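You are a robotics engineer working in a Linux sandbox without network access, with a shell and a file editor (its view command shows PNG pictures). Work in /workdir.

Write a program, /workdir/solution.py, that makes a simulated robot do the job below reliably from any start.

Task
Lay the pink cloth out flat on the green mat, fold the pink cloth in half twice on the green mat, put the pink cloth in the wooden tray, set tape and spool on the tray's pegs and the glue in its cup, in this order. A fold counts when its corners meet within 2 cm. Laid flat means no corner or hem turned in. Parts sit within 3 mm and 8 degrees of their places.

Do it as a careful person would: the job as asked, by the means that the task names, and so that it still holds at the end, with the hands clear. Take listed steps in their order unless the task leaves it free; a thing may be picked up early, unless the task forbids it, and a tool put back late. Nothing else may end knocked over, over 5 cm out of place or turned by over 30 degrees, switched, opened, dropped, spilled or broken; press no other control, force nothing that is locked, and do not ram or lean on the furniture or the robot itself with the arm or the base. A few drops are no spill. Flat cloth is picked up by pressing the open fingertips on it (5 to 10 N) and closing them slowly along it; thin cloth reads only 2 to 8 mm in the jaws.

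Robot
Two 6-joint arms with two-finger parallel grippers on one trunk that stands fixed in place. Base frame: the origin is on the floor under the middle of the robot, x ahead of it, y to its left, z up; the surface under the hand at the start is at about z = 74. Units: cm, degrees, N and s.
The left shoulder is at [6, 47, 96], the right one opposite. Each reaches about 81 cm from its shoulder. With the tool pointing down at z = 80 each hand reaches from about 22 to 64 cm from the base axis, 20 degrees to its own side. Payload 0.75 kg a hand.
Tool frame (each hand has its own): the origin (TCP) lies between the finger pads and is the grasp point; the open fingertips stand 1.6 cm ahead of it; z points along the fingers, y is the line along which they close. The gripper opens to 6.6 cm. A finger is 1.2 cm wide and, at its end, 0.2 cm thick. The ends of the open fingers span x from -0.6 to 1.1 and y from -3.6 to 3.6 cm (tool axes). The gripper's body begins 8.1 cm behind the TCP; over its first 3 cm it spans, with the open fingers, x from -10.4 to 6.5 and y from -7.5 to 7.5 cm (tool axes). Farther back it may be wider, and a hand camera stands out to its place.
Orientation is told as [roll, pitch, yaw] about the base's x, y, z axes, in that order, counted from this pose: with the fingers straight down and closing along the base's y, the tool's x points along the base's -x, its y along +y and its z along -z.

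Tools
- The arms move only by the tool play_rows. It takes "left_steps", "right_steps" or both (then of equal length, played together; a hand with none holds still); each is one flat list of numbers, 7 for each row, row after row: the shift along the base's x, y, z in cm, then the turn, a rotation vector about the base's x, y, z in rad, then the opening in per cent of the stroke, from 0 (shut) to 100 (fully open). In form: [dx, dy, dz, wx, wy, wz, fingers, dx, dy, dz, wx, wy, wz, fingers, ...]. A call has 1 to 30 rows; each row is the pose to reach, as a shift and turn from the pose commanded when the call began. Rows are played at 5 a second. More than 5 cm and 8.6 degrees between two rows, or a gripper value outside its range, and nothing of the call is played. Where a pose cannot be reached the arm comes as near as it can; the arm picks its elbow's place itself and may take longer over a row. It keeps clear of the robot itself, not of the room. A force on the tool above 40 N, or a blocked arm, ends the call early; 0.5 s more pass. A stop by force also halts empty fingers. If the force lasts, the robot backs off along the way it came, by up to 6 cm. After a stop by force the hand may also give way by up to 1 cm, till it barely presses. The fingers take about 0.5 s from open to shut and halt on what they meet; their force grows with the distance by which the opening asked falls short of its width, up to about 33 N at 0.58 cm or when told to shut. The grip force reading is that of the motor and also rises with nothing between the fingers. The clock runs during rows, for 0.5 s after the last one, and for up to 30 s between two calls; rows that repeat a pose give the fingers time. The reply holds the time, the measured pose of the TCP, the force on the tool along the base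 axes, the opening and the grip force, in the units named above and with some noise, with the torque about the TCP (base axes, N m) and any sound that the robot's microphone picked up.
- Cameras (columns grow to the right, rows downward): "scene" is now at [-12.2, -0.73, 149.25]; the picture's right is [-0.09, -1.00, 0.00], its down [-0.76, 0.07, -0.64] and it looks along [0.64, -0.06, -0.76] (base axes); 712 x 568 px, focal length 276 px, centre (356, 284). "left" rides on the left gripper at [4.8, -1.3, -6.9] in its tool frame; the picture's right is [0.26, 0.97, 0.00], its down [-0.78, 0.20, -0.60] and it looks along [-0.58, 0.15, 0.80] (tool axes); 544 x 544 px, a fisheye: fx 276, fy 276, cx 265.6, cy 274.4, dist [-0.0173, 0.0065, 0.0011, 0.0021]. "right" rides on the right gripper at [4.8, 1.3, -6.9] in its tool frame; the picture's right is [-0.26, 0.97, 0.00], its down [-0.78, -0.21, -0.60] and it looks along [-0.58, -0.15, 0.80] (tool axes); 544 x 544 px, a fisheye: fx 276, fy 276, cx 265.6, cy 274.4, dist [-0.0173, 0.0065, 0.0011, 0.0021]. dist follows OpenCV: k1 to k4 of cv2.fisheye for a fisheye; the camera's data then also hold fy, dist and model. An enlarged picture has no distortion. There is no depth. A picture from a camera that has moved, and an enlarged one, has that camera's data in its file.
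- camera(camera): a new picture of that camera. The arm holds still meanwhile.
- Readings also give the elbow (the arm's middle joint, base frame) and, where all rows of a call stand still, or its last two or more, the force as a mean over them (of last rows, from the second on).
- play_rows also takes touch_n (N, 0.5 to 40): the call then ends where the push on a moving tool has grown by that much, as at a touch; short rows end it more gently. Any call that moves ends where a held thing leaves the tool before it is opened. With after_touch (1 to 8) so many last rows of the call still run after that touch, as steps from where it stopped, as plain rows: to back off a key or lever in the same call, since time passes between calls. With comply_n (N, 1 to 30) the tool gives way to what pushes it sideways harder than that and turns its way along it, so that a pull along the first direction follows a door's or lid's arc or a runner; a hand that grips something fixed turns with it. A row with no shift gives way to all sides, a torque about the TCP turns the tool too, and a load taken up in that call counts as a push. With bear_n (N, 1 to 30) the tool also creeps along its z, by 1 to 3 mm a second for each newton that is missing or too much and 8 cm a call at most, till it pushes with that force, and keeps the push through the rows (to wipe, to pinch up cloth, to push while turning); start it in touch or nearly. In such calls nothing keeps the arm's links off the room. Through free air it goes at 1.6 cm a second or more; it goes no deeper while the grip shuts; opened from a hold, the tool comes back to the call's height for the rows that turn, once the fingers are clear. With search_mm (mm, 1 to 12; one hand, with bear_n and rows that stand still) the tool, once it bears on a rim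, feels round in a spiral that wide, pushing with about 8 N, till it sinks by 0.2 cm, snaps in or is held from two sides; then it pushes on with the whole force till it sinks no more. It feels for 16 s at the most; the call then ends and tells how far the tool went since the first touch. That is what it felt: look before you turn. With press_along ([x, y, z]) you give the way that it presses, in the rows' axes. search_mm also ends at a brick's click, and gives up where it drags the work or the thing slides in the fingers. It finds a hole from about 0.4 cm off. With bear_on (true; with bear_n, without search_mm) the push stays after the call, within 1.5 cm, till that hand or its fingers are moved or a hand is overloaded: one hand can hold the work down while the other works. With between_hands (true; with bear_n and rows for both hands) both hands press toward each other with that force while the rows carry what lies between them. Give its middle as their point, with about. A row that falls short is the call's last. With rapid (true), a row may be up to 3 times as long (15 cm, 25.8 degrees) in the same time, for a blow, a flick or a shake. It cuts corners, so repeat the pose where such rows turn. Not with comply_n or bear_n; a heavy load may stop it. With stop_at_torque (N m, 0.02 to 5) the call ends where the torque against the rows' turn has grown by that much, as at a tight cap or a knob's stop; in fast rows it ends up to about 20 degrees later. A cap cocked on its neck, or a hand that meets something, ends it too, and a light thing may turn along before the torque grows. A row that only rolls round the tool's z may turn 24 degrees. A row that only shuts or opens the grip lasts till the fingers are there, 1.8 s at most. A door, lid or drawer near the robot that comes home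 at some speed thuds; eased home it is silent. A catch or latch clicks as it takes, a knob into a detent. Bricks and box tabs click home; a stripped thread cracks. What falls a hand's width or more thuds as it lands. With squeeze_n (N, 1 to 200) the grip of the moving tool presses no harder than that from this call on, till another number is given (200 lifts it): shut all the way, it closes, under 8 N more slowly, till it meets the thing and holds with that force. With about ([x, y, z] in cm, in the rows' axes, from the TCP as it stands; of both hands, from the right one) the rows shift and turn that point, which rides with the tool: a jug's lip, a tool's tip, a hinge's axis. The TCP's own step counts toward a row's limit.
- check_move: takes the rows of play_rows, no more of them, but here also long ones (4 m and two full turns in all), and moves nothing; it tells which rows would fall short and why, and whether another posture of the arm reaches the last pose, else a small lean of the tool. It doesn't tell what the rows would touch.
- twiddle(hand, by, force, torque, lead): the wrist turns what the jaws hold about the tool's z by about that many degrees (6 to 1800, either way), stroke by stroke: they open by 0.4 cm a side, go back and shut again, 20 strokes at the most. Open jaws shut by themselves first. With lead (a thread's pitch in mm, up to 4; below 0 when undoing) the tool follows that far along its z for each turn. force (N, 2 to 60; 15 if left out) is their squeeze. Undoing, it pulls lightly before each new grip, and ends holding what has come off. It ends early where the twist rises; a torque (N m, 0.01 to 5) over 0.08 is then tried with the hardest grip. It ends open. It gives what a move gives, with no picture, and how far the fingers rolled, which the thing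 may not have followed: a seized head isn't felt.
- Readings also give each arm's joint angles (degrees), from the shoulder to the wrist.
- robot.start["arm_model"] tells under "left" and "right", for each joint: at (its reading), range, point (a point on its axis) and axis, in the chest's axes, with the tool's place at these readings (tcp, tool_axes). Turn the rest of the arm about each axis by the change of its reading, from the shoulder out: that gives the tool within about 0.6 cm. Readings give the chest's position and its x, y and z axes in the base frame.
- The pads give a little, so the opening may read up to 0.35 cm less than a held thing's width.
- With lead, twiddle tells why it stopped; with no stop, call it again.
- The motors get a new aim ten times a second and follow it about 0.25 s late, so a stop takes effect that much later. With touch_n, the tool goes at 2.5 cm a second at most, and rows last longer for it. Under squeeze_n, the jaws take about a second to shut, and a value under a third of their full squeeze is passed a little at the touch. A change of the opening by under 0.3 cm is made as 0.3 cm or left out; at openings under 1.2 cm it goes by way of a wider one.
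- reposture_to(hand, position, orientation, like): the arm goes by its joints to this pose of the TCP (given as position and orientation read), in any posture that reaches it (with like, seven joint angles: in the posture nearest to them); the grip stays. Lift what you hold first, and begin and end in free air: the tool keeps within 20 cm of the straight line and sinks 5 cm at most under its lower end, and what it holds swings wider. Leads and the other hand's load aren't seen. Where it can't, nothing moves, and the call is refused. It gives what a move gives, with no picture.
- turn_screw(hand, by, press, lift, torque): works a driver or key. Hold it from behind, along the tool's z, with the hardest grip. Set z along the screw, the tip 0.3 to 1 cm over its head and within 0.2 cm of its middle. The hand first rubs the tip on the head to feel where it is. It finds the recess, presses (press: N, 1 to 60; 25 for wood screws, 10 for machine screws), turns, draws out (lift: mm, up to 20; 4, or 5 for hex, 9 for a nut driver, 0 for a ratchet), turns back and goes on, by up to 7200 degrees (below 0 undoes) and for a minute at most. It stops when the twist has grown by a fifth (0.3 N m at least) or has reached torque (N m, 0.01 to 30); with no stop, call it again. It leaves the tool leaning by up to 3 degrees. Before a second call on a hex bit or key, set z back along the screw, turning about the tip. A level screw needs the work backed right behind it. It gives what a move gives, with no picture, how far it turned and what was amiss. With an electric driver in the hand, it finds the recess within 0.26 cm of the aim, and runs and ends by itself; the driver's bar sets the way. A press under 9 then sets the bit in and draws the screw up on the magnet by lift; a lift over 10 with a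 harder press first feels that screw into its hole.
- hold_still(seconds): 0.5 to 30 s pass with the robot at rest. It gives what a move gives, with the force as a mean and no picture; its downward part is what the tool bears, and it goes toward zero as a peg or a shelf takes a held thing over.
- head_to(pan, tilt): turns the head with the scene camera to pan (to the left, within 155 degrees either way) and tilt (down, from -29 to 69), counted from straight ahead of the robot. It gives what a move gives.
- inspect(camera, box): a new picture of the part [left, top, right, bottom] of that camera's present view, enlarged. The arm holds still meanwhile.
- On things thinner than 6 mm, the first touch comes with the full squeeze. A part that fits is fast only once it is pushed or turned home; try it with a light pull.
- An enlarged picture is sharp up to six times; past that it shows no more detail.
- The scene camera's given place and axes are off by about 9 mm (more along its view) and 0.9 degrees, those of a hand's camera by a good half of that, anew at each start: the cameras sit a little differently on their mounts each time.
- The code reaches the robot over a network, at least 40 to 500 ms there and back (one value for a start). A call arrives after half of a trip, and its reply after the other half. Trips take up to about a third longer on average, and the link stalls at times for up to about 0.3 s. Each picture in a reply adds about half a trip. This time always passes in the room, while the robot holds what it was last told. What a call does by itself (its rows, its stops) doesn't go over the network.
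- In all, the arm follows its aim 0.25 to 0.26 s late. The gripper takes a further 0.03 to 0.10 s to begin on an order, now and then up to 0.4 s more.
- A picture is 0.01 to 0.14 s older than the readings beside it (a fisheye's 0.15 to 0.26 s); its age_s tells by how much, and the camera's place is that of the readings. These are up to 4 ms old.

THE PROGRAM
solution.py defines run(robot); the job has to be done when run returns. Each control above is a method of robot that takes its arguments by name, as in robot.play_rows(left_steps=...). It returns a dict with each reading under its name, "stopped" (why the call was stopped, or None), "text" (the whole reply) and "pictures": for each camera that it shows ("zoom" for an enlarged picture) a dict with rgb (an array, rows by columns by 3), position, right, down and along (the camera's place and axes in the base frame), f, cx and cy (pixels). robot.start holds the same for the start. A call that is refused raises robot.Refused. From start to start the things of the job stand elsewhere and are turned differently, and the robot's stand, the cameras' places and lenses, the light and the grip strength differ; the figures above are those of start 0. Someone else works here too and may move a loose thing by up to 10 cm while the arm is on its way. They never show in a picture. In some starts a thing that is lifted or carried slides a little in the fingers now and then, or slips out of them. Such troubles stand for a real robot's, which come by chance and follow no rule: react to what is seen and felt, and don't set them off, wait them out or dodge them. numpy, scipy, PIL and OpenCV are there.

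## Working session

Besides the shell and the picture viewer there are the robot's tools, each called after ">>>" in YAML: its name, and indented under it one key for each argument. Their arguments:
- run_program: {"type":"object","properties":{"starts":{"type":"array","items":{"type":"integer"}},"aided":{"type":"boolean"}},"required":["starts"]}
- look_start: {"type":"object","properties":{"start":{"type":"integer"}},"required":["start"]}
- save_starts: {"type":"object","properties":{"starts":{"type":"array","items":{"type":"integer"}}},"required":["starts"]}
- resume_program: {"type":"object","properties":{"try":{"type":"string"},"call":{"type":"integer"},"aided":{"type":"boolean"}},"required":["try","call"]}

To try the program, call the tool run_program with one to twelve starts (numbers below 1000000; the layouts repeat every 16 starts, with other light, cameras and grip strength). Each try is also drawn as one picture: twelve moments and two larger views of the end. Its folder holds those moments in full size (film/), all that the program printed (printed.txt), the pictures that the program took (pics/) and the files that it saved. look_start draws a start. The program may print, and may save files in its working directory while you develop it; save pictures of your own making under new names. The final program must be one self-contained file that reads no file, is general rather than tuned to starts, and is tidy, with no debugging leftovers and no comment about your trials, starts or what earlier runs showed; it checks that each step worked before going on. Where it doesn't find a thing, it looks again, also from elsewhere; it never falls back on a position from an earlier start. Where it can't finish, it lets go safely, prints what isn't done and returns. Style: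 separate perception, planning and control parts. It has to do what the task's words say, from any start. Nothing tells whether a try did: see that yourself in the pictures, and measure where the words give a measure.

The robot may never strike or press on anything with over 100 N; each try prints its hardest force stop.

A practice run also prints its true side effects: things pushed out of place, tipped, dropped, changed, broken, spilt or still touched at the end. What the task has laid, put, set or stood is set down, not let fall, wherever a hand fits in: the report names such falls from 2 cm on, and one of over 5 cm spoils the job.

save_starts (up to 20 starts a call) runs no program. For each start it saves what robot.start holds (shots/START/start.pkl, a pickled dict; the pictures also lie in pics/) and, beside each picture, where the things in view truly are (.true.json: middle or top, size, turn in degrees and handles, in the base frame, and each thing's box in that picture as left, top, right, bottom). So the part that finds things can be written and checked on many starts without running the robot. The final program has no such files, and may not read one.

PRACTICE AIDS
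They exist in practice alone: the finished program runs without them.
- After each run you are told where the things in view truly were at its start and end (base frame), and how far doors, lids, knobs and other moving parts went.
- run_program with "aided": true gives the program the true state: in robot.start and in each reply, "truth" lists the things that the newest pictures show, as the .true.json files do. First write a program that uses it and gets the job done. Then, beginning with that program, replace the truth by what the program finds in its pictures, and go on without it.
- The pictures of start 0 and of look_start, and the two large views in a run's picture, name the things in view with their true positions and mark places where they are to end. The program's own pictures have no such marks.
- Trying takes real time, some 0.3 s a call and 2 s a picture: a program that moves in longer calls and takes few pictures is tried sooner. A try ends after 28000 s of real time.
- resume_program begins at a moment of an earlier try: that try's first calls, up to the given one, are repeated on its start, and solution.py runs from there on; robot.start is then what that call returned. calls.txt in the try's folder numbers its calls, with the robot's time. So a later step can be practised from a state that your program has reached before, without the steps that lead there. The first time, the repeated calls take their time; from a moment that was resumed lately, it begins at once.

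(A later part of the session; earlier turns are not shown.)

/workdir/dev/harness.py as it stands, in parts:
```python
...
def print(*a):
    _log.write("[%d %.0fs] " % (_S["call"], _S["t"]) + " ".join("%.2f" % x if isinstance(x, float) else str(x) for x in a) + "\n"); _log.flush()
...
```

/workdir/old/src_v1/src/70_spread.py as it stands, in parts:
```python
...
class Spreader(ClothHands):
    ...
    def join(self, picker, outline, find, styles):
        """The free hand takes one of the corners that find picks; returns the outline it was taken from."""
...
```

View /tmp/m.png

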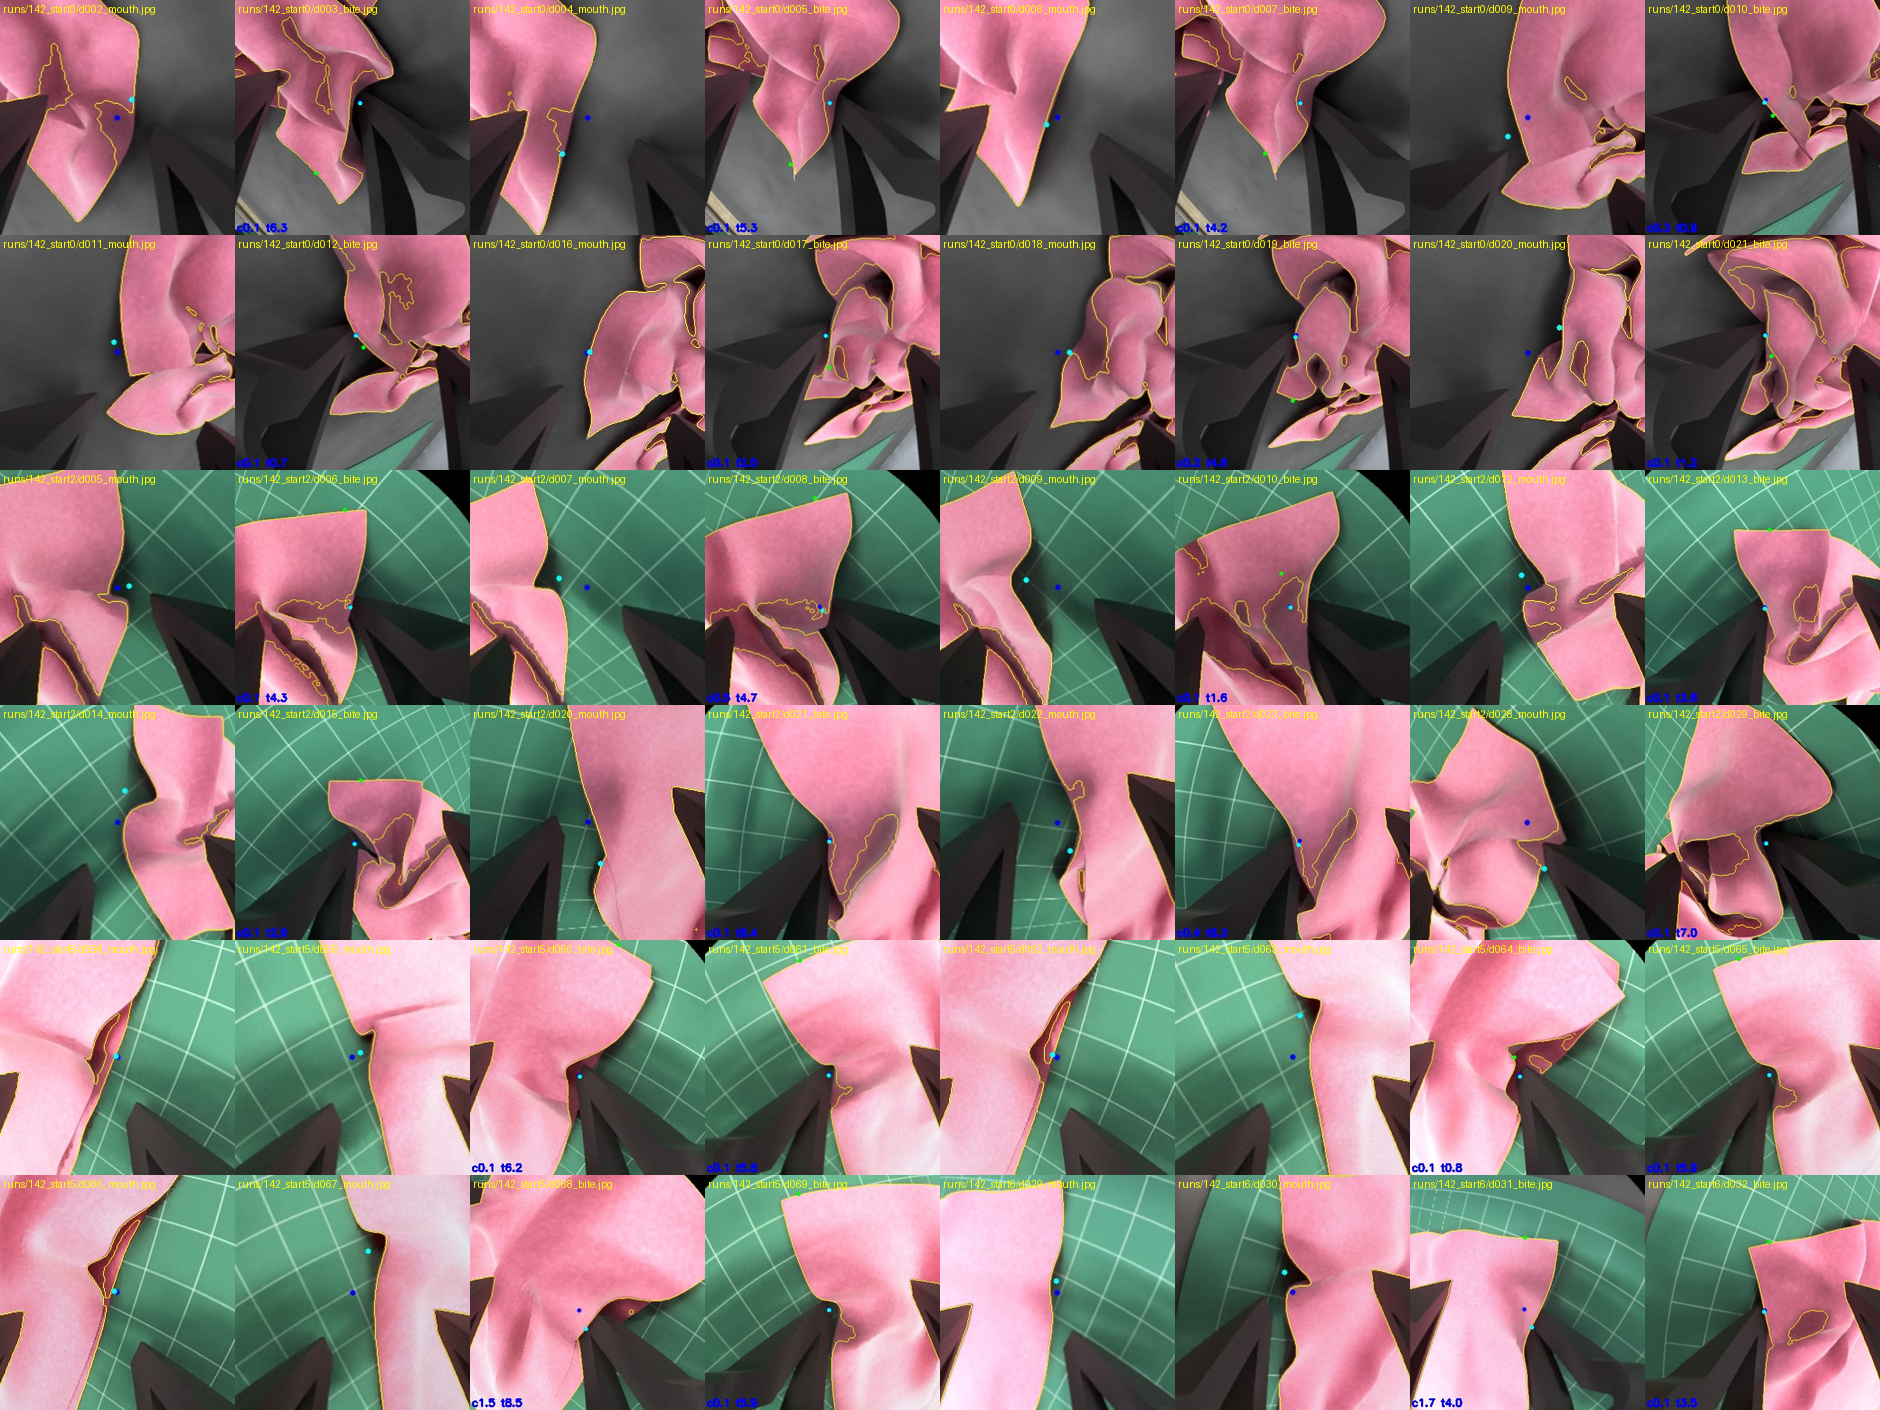

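```bash
cd /workdir; cat > dev/covers.py <<'EOF'
import sys,re,glob,collections
run=sys.argv[1]; rows=[]
for d in sorted(glob.glob(f'runs/{run}_start*'),key=lambda s:int(s.split('start')[-1])):
    stage=None; cur=collections.defaultdict(list); mouths=[]; slid={}
    for l in open(d+'/log.txt'):
        m=re.search(r'STAGE (\w+)',l)
        if m: stage=m.group(1)
        m=re.search(r'mouth (d\d+)_mouth.jpg aside (\S+) depth (\S+)',l)
        if m: mouths.append(m.groups())
        if '  slid ' in l:
            for (s,a),mo in zip(re.findall(r"\('(.)', (-?\d+)",l),mouths): cur[s].append('|%s a%s m%s/%s'%(mo[0],a,mo[1],mo[2]))
            mouths=[]
        m=re.search(r'bite (\w+) (d\d+)_bite.jpg cover (\S+) tail (\S+) (?:true tail (\S+) out (\S+))?',l)
        if m: cur[m.group(1)[0]].append('c%s t%s(%s,%s)'%m.groups()[2:])
        if '  take [' in l:
            w=eval(l[l.rfind('['):])
            for s,k in re.findall(r"\('(\w+)', '([BP][^']*)'",l):
                if k[0]=='B': rows.append((stage,s[0],d.split('start')[-1],k,w[s=='right'],' '.join(cur[s[0]])))
            cur=collections.defaultdict(list)
for r in sorted(rows,key=lambda r:r[:2]):
    if len(sys.argv)<3 or eval(sys.argv[2]): print(*r)
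EOF
python3 dev/covers.py 142 | cut -c1-210
```

```text
find_diagonal l 0 B-36/192 4.22 |d002 a132 m-1.0/-0.3 c0.1 t6.3(7.6,2.0) |d004 a133 m2.1/0.5 c0.1 t5.3(5.9,0.2) |d006 a133 m0.6/0.4 c0.1 t4.2(5.2,0.8)
find_diagonal l 0 B+45/-76 4.18 |d009 a43 m-0.8/-0.9 c0.3 t0.9(-0.2,1.3) |d011 a43 m0.4/-0.3 c0.1 t0.7(-0.7,0.9) |d013 a43 m0.1/0.1 c0.1 t0.5(-0.6,0.5)
find_diagonal l 0 B+45/-74 4.22 |d016 a41 m0.0/0.1 c0.1 t2.0(3.9,2.0) |d018 a41 m-0.0/0.7 c0.2 t4.6(2.2,2.5) |d020 a38 m1.2/1.6 c0.1 t1.2(2.6,3.5)
find_diagonal l 1 B-45/175 4.23 |d002 a117 m2.1/-0.7 c0.1 t0.5(2.8,1.1) |d004 a117 m0.5/0.8 c0.1 t0.7(2.6,0.9) |d006 a117 m-0.2/-0.4 c0.1 t0.5(2.5,0.9)
find_diagonal l 1 B-45/24 0.18 |d009 a-8 m-1.4/0.8 c0.1 t1.0(4.1,-4.4) |d011 a-10 m1.1/1.0 c1.3 t1.9(5.2,-3.4)
find_diagonal l 2 B+45/-27 0.17 |d002 a99 m0.3/-0.4 c1.7 t3.9(4.4,2.6)
find_diagonal l 4 B-45/165 0.14 |d002 a111 m1.2/-0.4 c0.7 t3.0(4.1,0.1)
find_diagonal l 4 B+45/-88 4.21 |d011 a47 m0.3/0.2 c0.1 t3.5(3.5,1.4) |d013 a46 m0.9/0.6 c0.1 t0.5(3.3,1.6) |d015 a45 m0.2/0.3 c0.1 t2.0(3.8,1.5)
find_diagonal l 4 B-45/-4 4.18 |d018 a-59 m-0.6/-0.0 c0.1 t4.2(4.4,1.0) |d020 a-58 m-1.6/0.3 c0.1 t0.5(4.1,-0.5) |d022 a-56 m-0.0/2.2 c0.1 t3.4(3.7,1.7)
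find_diagonal l 4 B-45/7 0.14 |d025 a-50 m-1.4/-0.3 c0.8 t2.6(2.8,-1.2)
find_diagonal l 4 B-45/0 4.25 |d046 a-59 m-0.9/0.2 c0.1 t0.5(-4.6,-4.2) |d048 a-56 m-2.5/2.2 c0.1 t0.5(-1.6,-0.4) |d050 a-55 m-0.9/1.0 c0.1 t0.5(-1.6,-0.2)
find_diagonal l 4 B-45/18 4.21 |d053 a-37 m-1.5/-0.4 c0.1 t9.0(-2.7,-1.7) |d055 a-35 m-1.6/1.5 c0.1 t0.5(-2.7,-1.0) |d057 a-34 m-0.9/0.3 c0.1 t0.5(-2.4,-0.9)
find_diagonal l 4 B-45/25 4.18 |d068 a-30 m-1.2/-0.6 c0.6 t1.8(-3.3,-0.8) |d070 a-27 m-1.5/2.2 c0.1 t8.3(-3.9,0.1) |d072 a-28 m1.1/0.0 c0.1 t1.1(-5.3,-0.1)
find_diagonal l 4 B+45/-96 4.21 |d082 a50 m-0.0/-0.7 c0.1 t0.5(7.8,4.4) |d084 a49 m0.8/0.9 c0.1 t0.5(-7.7,-2.3) |d086 a47 m0.8/1.1 c0.1 t1.1(7.4,4.3)
find_diagonal l 5 B-45/173 0.13 |d002 a124 m0.0/-1.0 c0.1 t5.4(6.3,-0.5) |d004 a124 m0.8/1.1 c0.1 t4.7(5.6,-0.5) |d006 a124 m0.1/-0.5 c1.1 t5.0(5.7,-0.7)
find_diagonal l 6 B-45/177 0.16 |d002 a120 m-0.0/-1.0 c0.1 t7.5(6.3,0.4) |d004 a119 m-2.5/-0.4 c0.1 t1.8(8.3,-0.2) |d006 a119 m-0.1/-0.2 c2.0 t4.7(9.2,0.7)
find_diagonal l 6 B-45/2 0.18 |d051 a-15 m-0.3/0.3 c0.5 t5.0(4.9,1.6) |d053 a-13 m-1.6/1.2 c0.9 t3.5(3.3,2.9)
find_diagonal l 7 B-36/201 0.26 |d002 a139 m1.1/0.0 c0.1 t5.6(3.1,-3.3) |d004 a137 m-0.5/1.2 c0.1 t6.7(3.3,-3.0) |d006 a137 m-0.0/1.1 c0.7 t5.8(3.0,-2.5)
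find_diagonal l 8 B-45/166 0.15 |d002 a111 m1.5/-0.7 c0.8 t4.8(4.8,0.3)
find_diagonal l 8 B-45/-8 0.15 |d034 a-50 m-2.0/0.5 c1.2 t2.9(3.8,-0.9)
find_diagonal l 8 B+45/-92 4.22 |d051 a-25 m2.1/0.2 c0.3 t9.0(9.0,2.6) |d053 a46 m0.3/0.3 c0.2 t3.6(4.1,1.2) |d057 a47 m-1.5/0.5 c0.1 t4.4(4.5,1.9) |d059 a48 m-1.3/0.0 c0.1 t5.4(5.1,1.9)
find_diagonal l 8 B-45/26 4.19 |d062 a-27 m0.9/0.2 c0.1 t9.0(8.3,2.5) |d064 a-27 m0.1/0.2 c0.1 t0.6(7.0,3.9) |d066 a-25 m-1.2/0.5 c0.1 t0.9(6.3,4.0)
find_diagonal l 8 B-45/26 0.22 |d069 a-32 m1.1/-0.1 c0.9 t5.9(2.0,3.5)
find_diagonal l 9 B-45/193 0.25 |d002 a126 m0.4/-0.7 c0.9 t5.1(4.5,-3.6)
find_diagonal l 10 B-30/49 4.19 |d002 a-13 m0.3/0.7 c0.5 t2.7(4.4,-1.8) |d004 a-12 m-0.8/0.6 c0.3 t2.1(3.8,-2.0) |d006 a-11 m-0.1/0.3 c0.5 t2.3(3.7,-1.8)
find_diagonal l 10 B-45/31 4.22 |d009 a-51 m1.3/-0.8 c0.1 t4.7(3.4,1.6) |d011 a-47 m-1.4/2.2 c0.1 t5.1(3.8,2.3) |d013 a-44 m-1.6/2.2 c0.4 t5.5(5.5,2.9)
find_diagonal l 10 B-45/22 0.34 |d016 a-49 m-1.3/-1.0 c0.1 t2.1(2.2,-1.5) |d018 a-51 m1.8/-0.8 c0.8 t3.8(3.8,-1.6)
find_diagonal l 11 B-45/166 4.18 |d002 a111 m-0.0/-0.4 c0.1 t3.9(4.5,0.8) |d004 a110 m-0.0/0.8 c0.1 t0.9(4.4,2.1) |d006 a110 m0.0/0.0 c0.1 t5.0(4.4,1.9)
find_diagonal l 11 B-36/26 4.21 |d009 a-25 m1.8/0.0 c0.4 t5.4(5.9,-0.2) |d011 a-27 m1.7/-0.6 c0.1 t6.1(7.5,-0.6) |d013 a-23 m-2.4/1.3 c0.1 t0.7(5.9,-1.9)
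find_diagonal l 11 B+45/-56 4.21 |d016 a16 m0.5/2.1 c0.1 t0.5(-0.3,1.8) |d018 a13 m1.8/1.1 c0.1 t0.5(-0.1,1.8) |d020 a10 m1.6/1.2 c0.1 t0.5(0.5,0.9)
find_diagonal l 13 B-45/186 0.27 |d002 a119 m-0.0/-1.0 c0.1 t4.5(4.2,-3.6) |d004 a117 m0.9/2.1 c1.1 t3.5(2.6,-3.6)
find_diagonal l 13 B+45/-55 4.16 |d027 a91 m-0.3/-0.5 c0.1 t1.4(4.2,2.8) |d029 a91 m-0.1/0.5 c0.5 t5.2(5.7,2.8) |d031 a91 m-0.2/0.2 c0.1 t5.4(6.0,2.6)
find_diagonal l 13 B-36/16 0.22 |d041 a-24 m-0.0/-1.0 c0.1 t0.5(4.8,3.8) |d043 a-23 m-0.5/1.5 c2.0 t4.6(4.6,5.0)
find_diagonal r 1 B+45/3 0.22 |d051 a62 m-0.0/-1.0 c1.0 t2.9(3.7,2.3)
find_diagonal r 4 B+45/-14 4.18 |d032 a34 m-0.9/0.1 c0.1 t4.3(4.7,-1.1) |d034 a33 m0.7/0.8 c0.1 t4.9(5.1,-0.5) |d036 a33 m0.3/0.4 c0.1 t4.3(4.4,1.1)
find_diagonal r 4 B-45/81 4.25 |d039 a-60 m0.4/-0.1 c0.1 t0.8(3.9,1.0) |d041 a-58 m-2.5/1.4 c0.1 t0.5(2.7,-0.2) |d043 a-57 m-0.9/-0.0 c0.1 t2.4(2.8,1.0)
find_diagonal r 4 B-45/92 4.18 |d061 a-47 m0.3/0.1 c0.1 t0.5(3.4,1.2) |d063 a-45 m-2.5/0.9 c0.1 t1.8(2.7,0.3) |d065 a-45 m0.1/0.2 c0.1 t1.8(2.4,1.5)
find_diagonal r 4 B+45/-5 4.18 |d075 a45 m-0.0/-0.1 c0.1 t0.5(4.6,1.8) |d077 a43 m1.1/1.1 c0.1 t0.5(5.0,1.0) |d079 a42 m0.3/0.4 c0.1 t5.0(5.2,0.3)
find_diagonal r 8 B+45/-5 4.19 |d027 a36 m-1.6/-0.1 c0.1 t6.9(8.1,-2.1) |d029 a36 m0.2/1.1 c0.1 t0.5(8.7,-3.5) |d031 a36 m-1.9/1.0 c0.1 t2.9(10.9,-5.1)
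find_diagonal r 10 B+45/-47 4.16 |d050 a15 m-0.4/-0.8 c0.1 t1.2(0.4,1.8) |d052 a14 m1.3/-1.0 c0.1 t1.4(3.5,2.8) |d054 a16 m-2.5/-0.2 c0.1 t0.5(-0.1,1.9)
find_diagonal r 10 B+36/-46 4.22 |d057 a12 m-0.6/0.0 c0.1 t0.8(6.1,5.5) |d059 a11 m1.1/1.1 c0.1 t0.5(6.6,6.7) |d061 a12 m-2.0/0.5 c0.1 t0.5(4.6,7.1)
find_diagonal r 10 B+30/-44 0.14 |d064 a4 m-0.9/-0.2 c1.1 t7.3(0.9,-4.1)
find_diagonal r 13 B-45/115 0.0 |d022 a-31 m-0.6/-0.2 c0.1 t7.4(6.6,3.2) |d024 a-30 m-0.5/0.7 c4.0 t7.0(7.7,3.7)
find_diagonal r 13 B+45/-3 4.22 |d034 a54 m-1.1/0.2 c0.1 t2.9(-6.6,-4.0) |d036 a53 m0.3/0.9 c0.1 t3.8(-7.0,-4.3) |d038 a54 m-0.7/0.4 c0.6 t3.2(-7.3,-3.4)
find_end l 2 B-36/79 4.14 |d045 a29 m-0.0/-1.0 c0.1 t9.0(-10.5,-0.5) |d047 a29 m-0.9/0.6 c0.1 t9.0(-10.2,0.0) |d049 a30 m-0.0/-1.0 c0.4 t2.3(8.8,-1.3)
find_end l 2 B+45/-96 4.2 |d052 a34 m-1.4/-0.3 c0.1 t0.5(8.3,-4.6) |d054 a31 m2.1/2.2 c0.1 t0.5(7.7,-5.7) |d056 a29 m0.9/2.1 c0.1 t0.5(7.6,-3.9)
find_end l 2 B-36/81 4.16 |d059 a25 m0.0/-1.0 c0.2 t6.8(5.9,-5.6) |d061 a23 m1.3/1.9 c0.2 t3.1(4.9,-6.1) |d063 a23 m0.2/1.6 c0.1 t3.0(5.0,-6.4)
find_end l 2 B-36/55 4.16 |d066 a-6 m-0.0/-1.0 c0.1 t6.7(6.2,-2.5) |d068 a-4 m-2.5/-0.3 c0.1 t1.9(8.9,-1.1) |d070 a-2 m-1.7/1.3 c0.1 t3.4(10.8,-0.1)
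find_end l 7 B-36/35 4.21 |d046 a-13 m-0.0/-0.5 c0.1 t5.3(3.3,0.1) |d048 a-13 m0.0/0.1 c0.1 t5.8(3.9,0.2) |d050 a-13 m0.0/-0.5 c0.1 t5.8(3.7,0.2)
find_end l 7 B+45/-72 4.24 |d054 a55 m-0.2/-0.5 c0.1 t4.1(5.7,-1.3) |d056 a54 m1.1/0.8 c0.1 t1.8(4.7,-1.6) |d058 a54 m-0.0/0.1 c0.1 t1.9(4.6,-1.7)
find_end l 8 B-36/70 4.22 |d016 a16 m0.6/-1.0 c0.1 t0.5(6.0,0.7) |d018 a14 m2.1/2.2 c0.7 t3.6(5.4,-0.6) |d020 a13 m-0.0/0.9 c0.1 t3.7(5.9,-0.9)
find_end l 8 B-45/47 0.19 |d024 a13 m1.6/0.0 c1.2 t3.4(7.1,1.6)
find_end l 8 B+45/-95 4.19 |d044 a45 m-0.2/1.1 c0.1 t5.0(5.1,1.4) |d046 a45 m-1.0/0.9 c0.1 t5.0(4.5,2.3) |d048 a45 m-0.7/0.1 c0.1 t0.5(4.6,2.5)
find_end l 9 B-45/24 0.15 |d063 a-24 m0.8/0.2 c2.4 t5.3(5.4,1.2)
find_end l 13 B-30/45 0.17 |d014 a2 m0.0/-1.0 c1.2 t7.6(6.6,0.7)
find_end l 13 B-45/25 0.21 |d086 a-22 m0.3/-0.4 c1.0 t4.8(1.5,1.4)
find_end r 1 B-45/97 4.21 |d022 a-42 m0.8/0.1 c0.1 t0.5(1.7,-1.6) |d024 a-42 m0.2/1.2 c0.1 t2.8(0.2,-1.4) |d026 a-40 m-1.2/0.6 c0.1 t2.0(1.9,-0.8)
find_end r 1 B-45/102 4.19 |d029 a-36 m0.4/-1.0 c0.1 t0.5(1.8,-1.5) |d031 a-35 m-0.6/1.1 c0.1 t1.9(1.2,-1.8) |d033 a-35 m-0.7/0.0 c0.1 t2.3(1.6,-1.6)
find_end r 1 B+45/0 4.14 |d036 a57 m0.3/-0.1 c0.1 t6.5(6.2,1.6) |d038 a55 m1.2/1.4 c0.1 t6.0(6.0,1.5) |d040 a52 m2.0/2.2 c0.1 t4.6(5.4,1.5)
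find_end r 1 B+45/-11 4.24 |d043 a40 m-1.2/-0.8 c0.1 t7.2(7.4,1.8) |d045 a39 m0.5/0.6 c0.1 t0.5(3.1,-7.1) |d047 a37 m1.3/1.3 c0.1 t0.5(2.1,-6.3)
find_end r 1 B+36/-60 0.22 |d064 a-4 m-0.0/-1.0 c0.5 t1.9(1.2,2.9) |d066 a-2 m-2.2/1.6 c0.6 t6.9(1.1,2.5) |d068 a-3 m0.8/1.8 c1.1 t1.6(2.1,4.8)
find_end r 1 B+36/-80 0.2 |d071 a-37 m1.1/-0.5 c0.1 t8.8(5.2,3.4) |d073 a-37 m0.8/0.9 c0.7 t7.9(4.4,4.2)
find_end r 2 B+30/-51 4.19 |d020 a-5 m-2.5/-0.0 c0.1 t8.4(-0.8,-3.0) |d022 a-3 m-1.9/0.2 c0.4 t8.3(1.4,-2.8) |d024 a-2 m-1.3/1.0 c0.3 t8.4(2.6,-2.3)
find_end r 2 B-45/61 4.14 |d028 a-72 m2.1/-0.5 c0.1 t7.0(-1.9,-4.6) |d030 a-71 m-1.2/1.2 c0.1 t6.9(-3.0,-4.1) |d032 a-70 m-0.7/0.7 c0.1 t5.7(-3.8,-4.0)
find_end r 2 B-45/49 4.16 |d035 a-83 m0.9/-1.0 c0.1 t0.5(-0.9,-3.1) |d037 a-81 m-0.0/2.2 c0.1 t0.5(-1.1,-2.7) |d039 a-80 m-0.2/0.8 c0.1 t0.5(-1.5,-2.0)
find_end r 2 B+45/18 0.17 |d042 a77 m0.4/-0.2 c2.0 t4.9(-4.2,-2.1)
find_end r 6 B-45/66 4.19 |d075 a-57 m-1.7/-1.0 c0.1 t2.7(-1.9,4.3) |d077 a-58 m-0.1/-1.0 c0.1 t2.0(-2.2,3.5) |d079 a-58 m0.7/-0.0 c0.1 t0.5(-1.1,2.3)
find_end r 6 B-45/74 0.23 |d082 a-52 m-0.2/0.3 c1.5 t5.1(-1.3,-0.2)
find_end r 6 B-45/62 0.23 |d085 a-67 m0.9/-0.8 c0.1 t4.2(-5.5,-7.2) |d087 a-66 m0.7/0.9 c0.1 t6.7(-4.9,-6.9) |d089 a-66 m1.0/0.4 c1.9 t8.2(-3.6,-7.3)
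find_end r 6 B-45/100 4.24 |d092 a-24 m0.9/0.6 c0.1 t1.0(-4.7,2.5) |d094 a-22 m-1.5/0.7 c0.1 t1.7(-4.4,2.2) |d096 a-22 m-0.3/0.7 c0.1 t4.0(-5.6,1.4)
find_end r 6 B-45/76 0.76 |d099 a-71 m1.2/-0.8 c0.1 t7.3(1.1,-0.5) |d101 a-70 m-0.9/1.0 c0.9 t6.1(-0.0,-0.1)
find_end r 8 B+30/-43 0.15 |d013 a1 m1.7/0.4 c0.7 t4.3(-1.6,-0.1)
find_end r 9 B+36/-65 4.19 |d066 a-18 m-0.0/-0.9 c0.1 t9.0(-3.5,1.0) |d068 a-18 m-0.0/0.4 c0.1 t9.0(-3.9,1.1) |d070 a-18 m0.0/1.0 c0.1 t9.0(-3.9,1.9)
find_end r 9 B-45/82 4.25 |d073 a-56 m0.1/-0.3 c0.1 t8.5(-5.0,-3.2) |d075 a-54 m-0.5/1.6 c0.1 t8.3(-3.9,-4.1) |d077 a-55 m0.7/-0.3 c0.1 t8.3(-3.6,-3.9)
find_end r 9 B-45/106 4.22 |d080 a-23 m-0.4/-0.1 c0.1 t9.0(-1.1,-0.0) |d082 a-20 m-2.5/1.4 c0.1 t9.0(-0.4,-0.0) |d084 a-18 m-1.7/1.2 c0.1 t1.0(1.7,1.6)
find_end r 9 B+36/-70 4.19 |d088 a-14 m-0.7/-0.5 c0.4 t9.0(1.1,0.8) |d090 a-14 m0.6/1.6 c0.2 t9.0(-1.4,0.2) |d092 a-15 m1.0/-0.8 c0.4 t9.0(-2.1,0.5)
find_end r 9 B+36/-39 0.15 |d095 a16 m-1.2/-0.8 c1.7 t7.3(-2.6,2.3)
find_end r 10 B+45/-25 0.14 |d077 a20 m1.8/0.6 c0.1 t4.8(4.6,0.0) |d079 a18 m0.9/1.2 c1.2 t4.3(4.0,0.9)
find_end r 13 B-45/96 0.16 |d017 a-48 m-0.5/-0.3 c0.6 t1.5(9.1,-1.8) |d019 a-48 m-0.3/0.8 c1.6 t9.0(9.3,-1.1)
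find_end r 13 B+36/-63 4.2 |d061 a-24 m0.6/-0.4 c0.1 t6.1(5.9,1.7) |d063 a-23 m-0.7/0.7 c0.1 t6.4(5.8,2.1) |d065 a-21 m-2.4/0.2 c0.1 t8.7(9.6,2.6)
find_end r 13 B-45/90 4.19 |d069 a-47 m-0.2/-0.0 c0.1 t0.5(-2.6,-8.6) |d071 a-47 m-0.2/0.7 c0.1 t0.5(-1.9,-7.7) |d073 a-46 m-0.2/0.1 c0.3 t0.5(-2.2,-7.5)
find_end r 13 B-45/95 4.2 |d076 a-35 m0.1/-0.1 c0.1 t0.5(4.4,1.1) |d078 a-35 m-0.2/0.3 c0.1 t5.4(5.7,0.6) |d080 a-34 m-0.6/0.7 c0.1 t5.8(6.3,0.3)
find_end r 13 B+36/8 0.17 |d083 a67 m0.4/-0.4 c1.4 t4.0(2.8,3.7)
fold_once l 5 B-45/0 0.16 |d043 a-41 m-0.7/0.3 c1.1 t4.4(4.4,0.6) c1.6 t2.5(2.5,1.7)
fold_once r 5 B+45/1 0.16 |d044 a47 m-0.3/0.1 c1.2 t5.6(5.9,1.7) c1.7 t2.8(3.1,1.8)
lay_from_end l 5 B-45/-9 0.16 |d016 a-63 m-0.3/0.1 c0.1 t5.3(5.9,-0.6) |d020 a-62 m-1.3/1.0 c0.1 t0.5(5.4,-0.8) |d024 a-58 m-1.9/2.2 c1.9 t2.4(2.7,0.3) c2.1 t2.4(2.8,0.5)
lay_from_end l 5 B-36/2 0.16 |d031 a-38 m0.5/0.5 c1.8 t4.7(4.1,2.0) c1.7 t1.8(1.8,1.8)
lay_from_end l 6 B-45/25 0.16 |d015 a-27 m1.0/0.7 c1.3 t6.9(4.8,2.9) c0.1 t5.5(5.1,0.1)
lay_from_end l 6 B-45/0 4.24 |d029 a-19 m-0.6/0.2 c1.7 t4.0(3.8,2.2)
lay_from_end l 6 B-45/0 4.21 |d038 a-21 m1.2/-0.2 c0.1 t6.2(6.0,3.1) |d042 a-20 m-1.1/0.5 c0.1 t6.3(6.4,3.2) |d046 a-20 m-0.0/-0.8 c0.1 t6.7(6.9,2.7)
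lay_from_end r 5 B+45/-7 0.16 |d017 a44 m0.0/0.0 c0.1 t2.8(3.5,-3.3) |d021 a46 m-2.2/0.3 c1.8 t6.8(4.7,-1.2) c2.3 t3.1(1.7,-0.1)
lay_from_end r 5 B+45/5 0.16 |d032 a54 m0.1/-0.1 c0.7 t4.6(5.0,1.3) |d035 a53 m-0.1/0.1 c1.4 t4.6(5.0,1.9) c1.3 t2.4(2.7,1.5)
lay_from_end r 6 B+45/19 0.32 |d016 a81 m0.7/-0.3 c0.1 t5.8(4.9,2.9) |d022 a79 m0.2/2.2 c2.7 t1.0(3.2,4.5) c0.4 t0.7(5.9,3.7)
lay_from_end r 6 B+36/43 4.23 |d030 a92 m1.0/-0.3 c0.1 t3.5(3.9,0.2) |d033 a91 m-0.1/0.8 c0.2 t3.2(3.2,1.2) |d035 a90 m0.3/0.4 c0.1 t2.9(3.3,0.8)
lay_from_end r 6 B+36/14 4.19 |d039 a76 m-0.9/1.0 c0.1 t2.8(5.9,3.1) |d043 a76 m-0.0/0.7 c0.1 t8.1(4.2,3.3) |d047 a75 m-0.1/0.3 c0.1 t8.5(3.7,3.6)
trail l 1 B-30/33 4.19 |d054 a-13 m2.4/-0.3 c0.1 t5.5(-3.8,-1.1) |d056 a-13 m0.2/-0.4 c0.1 t0.8(-4.1,-1.1) |d058 a-14 m0.7/-0.2 c0.1 t0.8(-4.6,-1.4)
trail l 1 B-45/15 0.17 |d061 a-25 m-0.4/0.6 c1.2 t5.2(-2.3,-1.4)
trail l 7 B+45/-85 4.21 |d021 a47 m-0.8/0.3 c0.1 t3.0(5.7,3.1) |d023 a47 m0.3/0.7 c0.1 t2.1(6.4,2.5) |d025 a45 m1.9/1.2 c0.1 t0.5(6.2,1.1)
trail l 7 B+45/-92 4.21 |d028 a37 m-1.9/0.0 c0.1 t0.5(4.4,1.7) |d030 a34 m1.6/1.5 c0.1 t0.7(5.8,0.8) |d032 a33 m2.3/-0.5 c0.1 t1.0(3.6,1.1)
trail l 9 B-36/35 4.22 |d021 a-4 m-0.5/0.0 c0.1 t5.1(2.8,-2.8) |d023 a-3 m-1.3/1.7 c0.1 t5.8(3.0,-2.3) |d025 a-1 m-2.0/1.1 c0.1 t5.0(-0.4,-3.9)
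trail l 9 B-36/53 0.25 |d050 a11 m0.0/-1.0 c1.1 t5.4(3.5,3.0)
trail l 10 B-45/-33 4.22 |d067 a-83 m-1.4/1.2 c0.2 t4.5(2.9,-5.7) |d069 a-81 m-0.3/2.0 c0.1 t4.3(1.9,-4.7) |d071 a-79 m-0.5/1.4 c0.1 t0.5(1.5,-5.6)
trail l 10 B+45/-83 0.19 |d074 a58 m-1.8/-1.0 c1.4 t6.5(0.3,0.8)
trail l 13 B-45/-2 0.2 |d058 a-45 m-0.3/-0.1 c1.6 t3.1(4.1,1.5)
trail r 1 B+36/-33 4.21 |d014 a19 m-2.1/-0.1 c0.1 t8.3(-1.8,0.4) |d016 a21 m-2.5/0.4 c0.1 t0.5(-4.2,2.0) |d018 a22 m-1.9/0.5 c0.5 t0.5(-5.1,2.9)
trail r 2 B-36/48 4.19 |d005 a-114 m-0.3/-0.5 c0.1 t4.3(4.2,0.3) |d007 a-113 m-0.1/1.4 c0.5 t4.7(4.9,0.6) |d009 a-111 m0.0/1.6 c0.1 t1.6(5.1,1.2)
trail r 2 B+36/-16 4.24 |d012 a9 m0.5/-0.2 c0.1 t3.6(3.8,0.9) |d014 a7 m1.3/0.5 c0.1 t2.9(3.0,0.7) |d016 a6 m0.9/0.2 c0.1 t2.6(2.7,0.4)
trail r 4 B+45/-4 0.18 |d005 a42 m-0.4/0.7 c1.1 t5.4(5.6,1.7)
trail r 4 B+45/4 0.18 |d028 a49 m1.4/-0.6 c1.0 t2.4(1.7,1.1)
trail r 5 B+45/0 0.16 |d009 a46 m0.2/-0.5 c0.1 t5.5(5.9,1.0) |d011 a47 m-0.6/-0.0 c1.2 t7.1(7.5,-0.6)
trail r 6 B+30/-55 0.23 |d009 a-14 m-0.3/-0.6 c0.1 t4.8(-4.7,2.4) |d011 a-16 m2.1/0.4 c1.6 t9.0(-2.2,2.5)
trail r 6 B-45/80 4.19 |d056 a-62 m2.3/-0.3 c0.1 t0.5(-0.5,0.5) |d058 a-62 m-0.2/0.3 c0.1 t7.9(-0.2,0.5) |d060 a-61 m-0.3/0.1 c0.1 t2.7(0.6,-0.1)
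trail r 6 B+45/-12 4.15 |d063 a3 m0.4/0.5 c0.1 t2.8(3.7,2.1) |d065 a2 m0.1/0.5 c0.1 t0.5(4.0,0.7) |d067 a4 m-1.4/-0.8 c0.1 t0.5(4.9,2.3)
trail r 6 B+45/30 0.24 |d070 a99 m0.5/0.0 c0.1 t0.5(-4.2,-9.2) |d072 a97 m-0.8/2.2 c1.5 t0.5(-3.9,-7.9)
trail r 7 B-45/81 4.16 |d009 a-62 m-0.2/1.1 c0.1 t1.5(6.3,-0.6) |d011 a-60 m-2.1/0.8 c0.1 t0.8(3.9,-1.4) |d013 a-59 m0.1/0.8 c0.1 t0.5(4.6,-0.7)
trail r 7 B+45/33 0.23 |d016 a79 m0.7/-0.1 c0.1 t5.0(5.6,4.6) |d018 a78 m-0.3/1.2 c1.0 t5.3(-7.7,3.1)
trail r 7 B-45/85 4.19 |d036 a-49 m1.4/-0.4 c0.1 t0.6(7.1,-3.4) |d038 a-47 m-1.5/1.7 c0.1 t0.5(6.6,-4.3) |d040 a-45 m-1.2/1.6 c0.1 t0.5(6.3,-4.5)
trail r 7 B+36/-66 0.23 |d043 a-15 m-0.1/-0.1 c1.0 t1.7(6.3,0.3)
trail r 8 B-45/73 4.22 |d005 a-71 m-0.9/-0.4 c0.1 t4.2(4.7,0.0) |d007 a-69 m-0.8/1.0 c0.1 t4.3(4.8,-0.6) |d009 a-68 m-0.8/1.1 c0.1 t4.2(4.8,-1.3)
trail r 8 B+45/0 0.19 |d037 a48 m1.0/-1.0 c0.1 t7.2(4.4,-4.8) |d039 a47 m1.5/0.9 c0.1 t6.7(3.8,-5.1) |d041 a44 m1.8/1.3 c0.9 t5.8(2.6,-4.9)
trail r 8 B+45/-12 0.15 |d072 a32 m-0.0/-1.0 c0.1 t4.2(-1.8,-3.1) |d074 a32 m-0.5/1.3 c1.0 t6.6(0.0,-2.8)
trail r 9 B+45/-7 4.19 |d005 a33 m-0.0/-0.3 c0.1 t2.7(2.8,2.7) |d007 a33 m-0.0/-0.4 c0.1 t4.4(4.5,0.0) |d009 a32 m-0.0/1.0 c0.1 t4.3(4.5,0.5)
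trail r 9 B-45/70 4.25 |d012 a-78 m-0.1/-0.1 c0.1 t4.0(3.7,1.9) |d014 a-76 m-0.9/1.1 c0.1 t0.5(3.8,1.1) |d016 a-76 m-0.1/0.2 c0.1 t0.5(3.1,0.8)
trail r 9 B-45/47 4.19 |d028 a-88 m0.9/0.0 c0.1 t0.9(3.8,-4.9) |d030 a-87 m1.1/1.1 c0.1 t2.7(3.4,-5.1) |d032 a-86 m-2.5/1.3 c0.1 t1.7(3.1,-2.9)
trail r 9 B-45/57 0.34 |d035 a-76 m1.1/0.6 c0.1 t3.5(3.8,-3.6) |d037 a-74 m-0.6/1.8 c0.1 t3.5(3.9,-4.0) |d039 a-74 m0.4/0.2 c3.8 t4.7(4.4,-3.6)
trail r 9 B+30/-46 4.25 |d043 a-1 m-0.0/-0.2 c0.1 t5.8(3.7,3.2) |d045 a-1 m-0.0/0.1 c0.1 t5.8(3.8,3.3) |d047 a-1 m-0.0/-0.2 c0.1 t6.1(4.3,3.2)
trail r 9 B+45/-27 4.19 |d053 a18 m-1.1/0.9 c0.3 t9.0(-7.6,3.8) |d055 a18 m0.6/0.8 c0.5 t9.0(-5.9,4.0) |d057 a17 m0.8/-0.3 c0.1 t9.0(-7.4,3.9)
trail r 9 B+36/-52 0.22 |d060 a-14 m0.0/-1.0 c1.1 t0.9(6.1,1.2)
trail r 10 B-45/91 4.22 |d021 a-42 m-0.1/1.6 c0.1 t0.5(6.0,2.1) |d023 a-40 m-1.2/1.6 c0.1 t0.6(6.1,2.9) |d025 a-38 m-1.0/1.0 c0.1 t0.6(6.3,2.8)
trail r 10 B-45/104 4.19 |d028 a-25 m0.1/0.6 c0.1 t2.5(4.7,4.0) |d030 a-24 m-0.4/0.7 c0.1 t0.5(4.8,4.5) |d032 a-23 m-1.3/1.5 c0.1 t0.5(5.9,4.8)
trail r 10 B-45/94 4.22 |d035 a-30 m-0.7/0.7 c0.1 t0.5(3.4,1.3) |d037 a-28 m-1.4/2.1 c0.1 t0.5(4.0,1.4) |d039 a-28 m0.9/-0.0 c0.1 t0.5(4.9,1.4)
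trail r 10 B+30/-64 4.24 |d042 a-4 m-1.5/1.0 c0.1 t0.7(4.0,2.0) |d044 a-2 m-2.5/2.1 c0.1 t0.5(3.9,0.5) |d046 a-2 m0.7/0.7 c0.1 t0.7(4.6,1.7)
trail r 13 B+45/20 0.17 |d007 a60 m0.6/-0.7 c0.1 t2.0(5.1,-2.1) |d009 a58 m1.1/2.1 c0.1 t2.4(4.1,-1.7) |d011 a56 m0.5/1.9 c2.1 t2.2(3.6,-0.3)
trail r 13 B-45/71 4.22 |d046 a-66 m1.2/-0.6 c0.1 t0.5(4.8,-4.5) |d048 a-65 m-0.8/1.2 c0.1 t4.7(3.0,-4.7) |d050 a-63 m-0.5/2.1 c0.1 t0.5(1.6,-6.8)
trail r 13 B+36/-66 0.31 |d053 a-16 m-1.7/-0.4 c0.1 t0.5(1.9,-4.0) |d055 a-17 m1.2/0.1 c0.8 t1.3(3.2,-4.3)
turn_strip l 5 B-45/-4 4.22 |d058 a-41 m0.0/0.1 c0.1 t6.2(5.2,1.8) |d062 a-41 m-0.0/0.2 c0.1 t0.8(5.2,3.2) |d066 a-41 m0.0/0.2 c1.5 t8.5(5.3,5.0)
turn_strip r 5 B+36/-3 4.26 |d059 a36 m0.0/0.5 c0.1 t5.8(5.6,-13.7) |d063 a33 m1.6/1.0 c0.1 t5.9(4.0,-13.4) |d067 a31 m1.5/1.4 c0.1 t5.9(2.7,-13.5)
```

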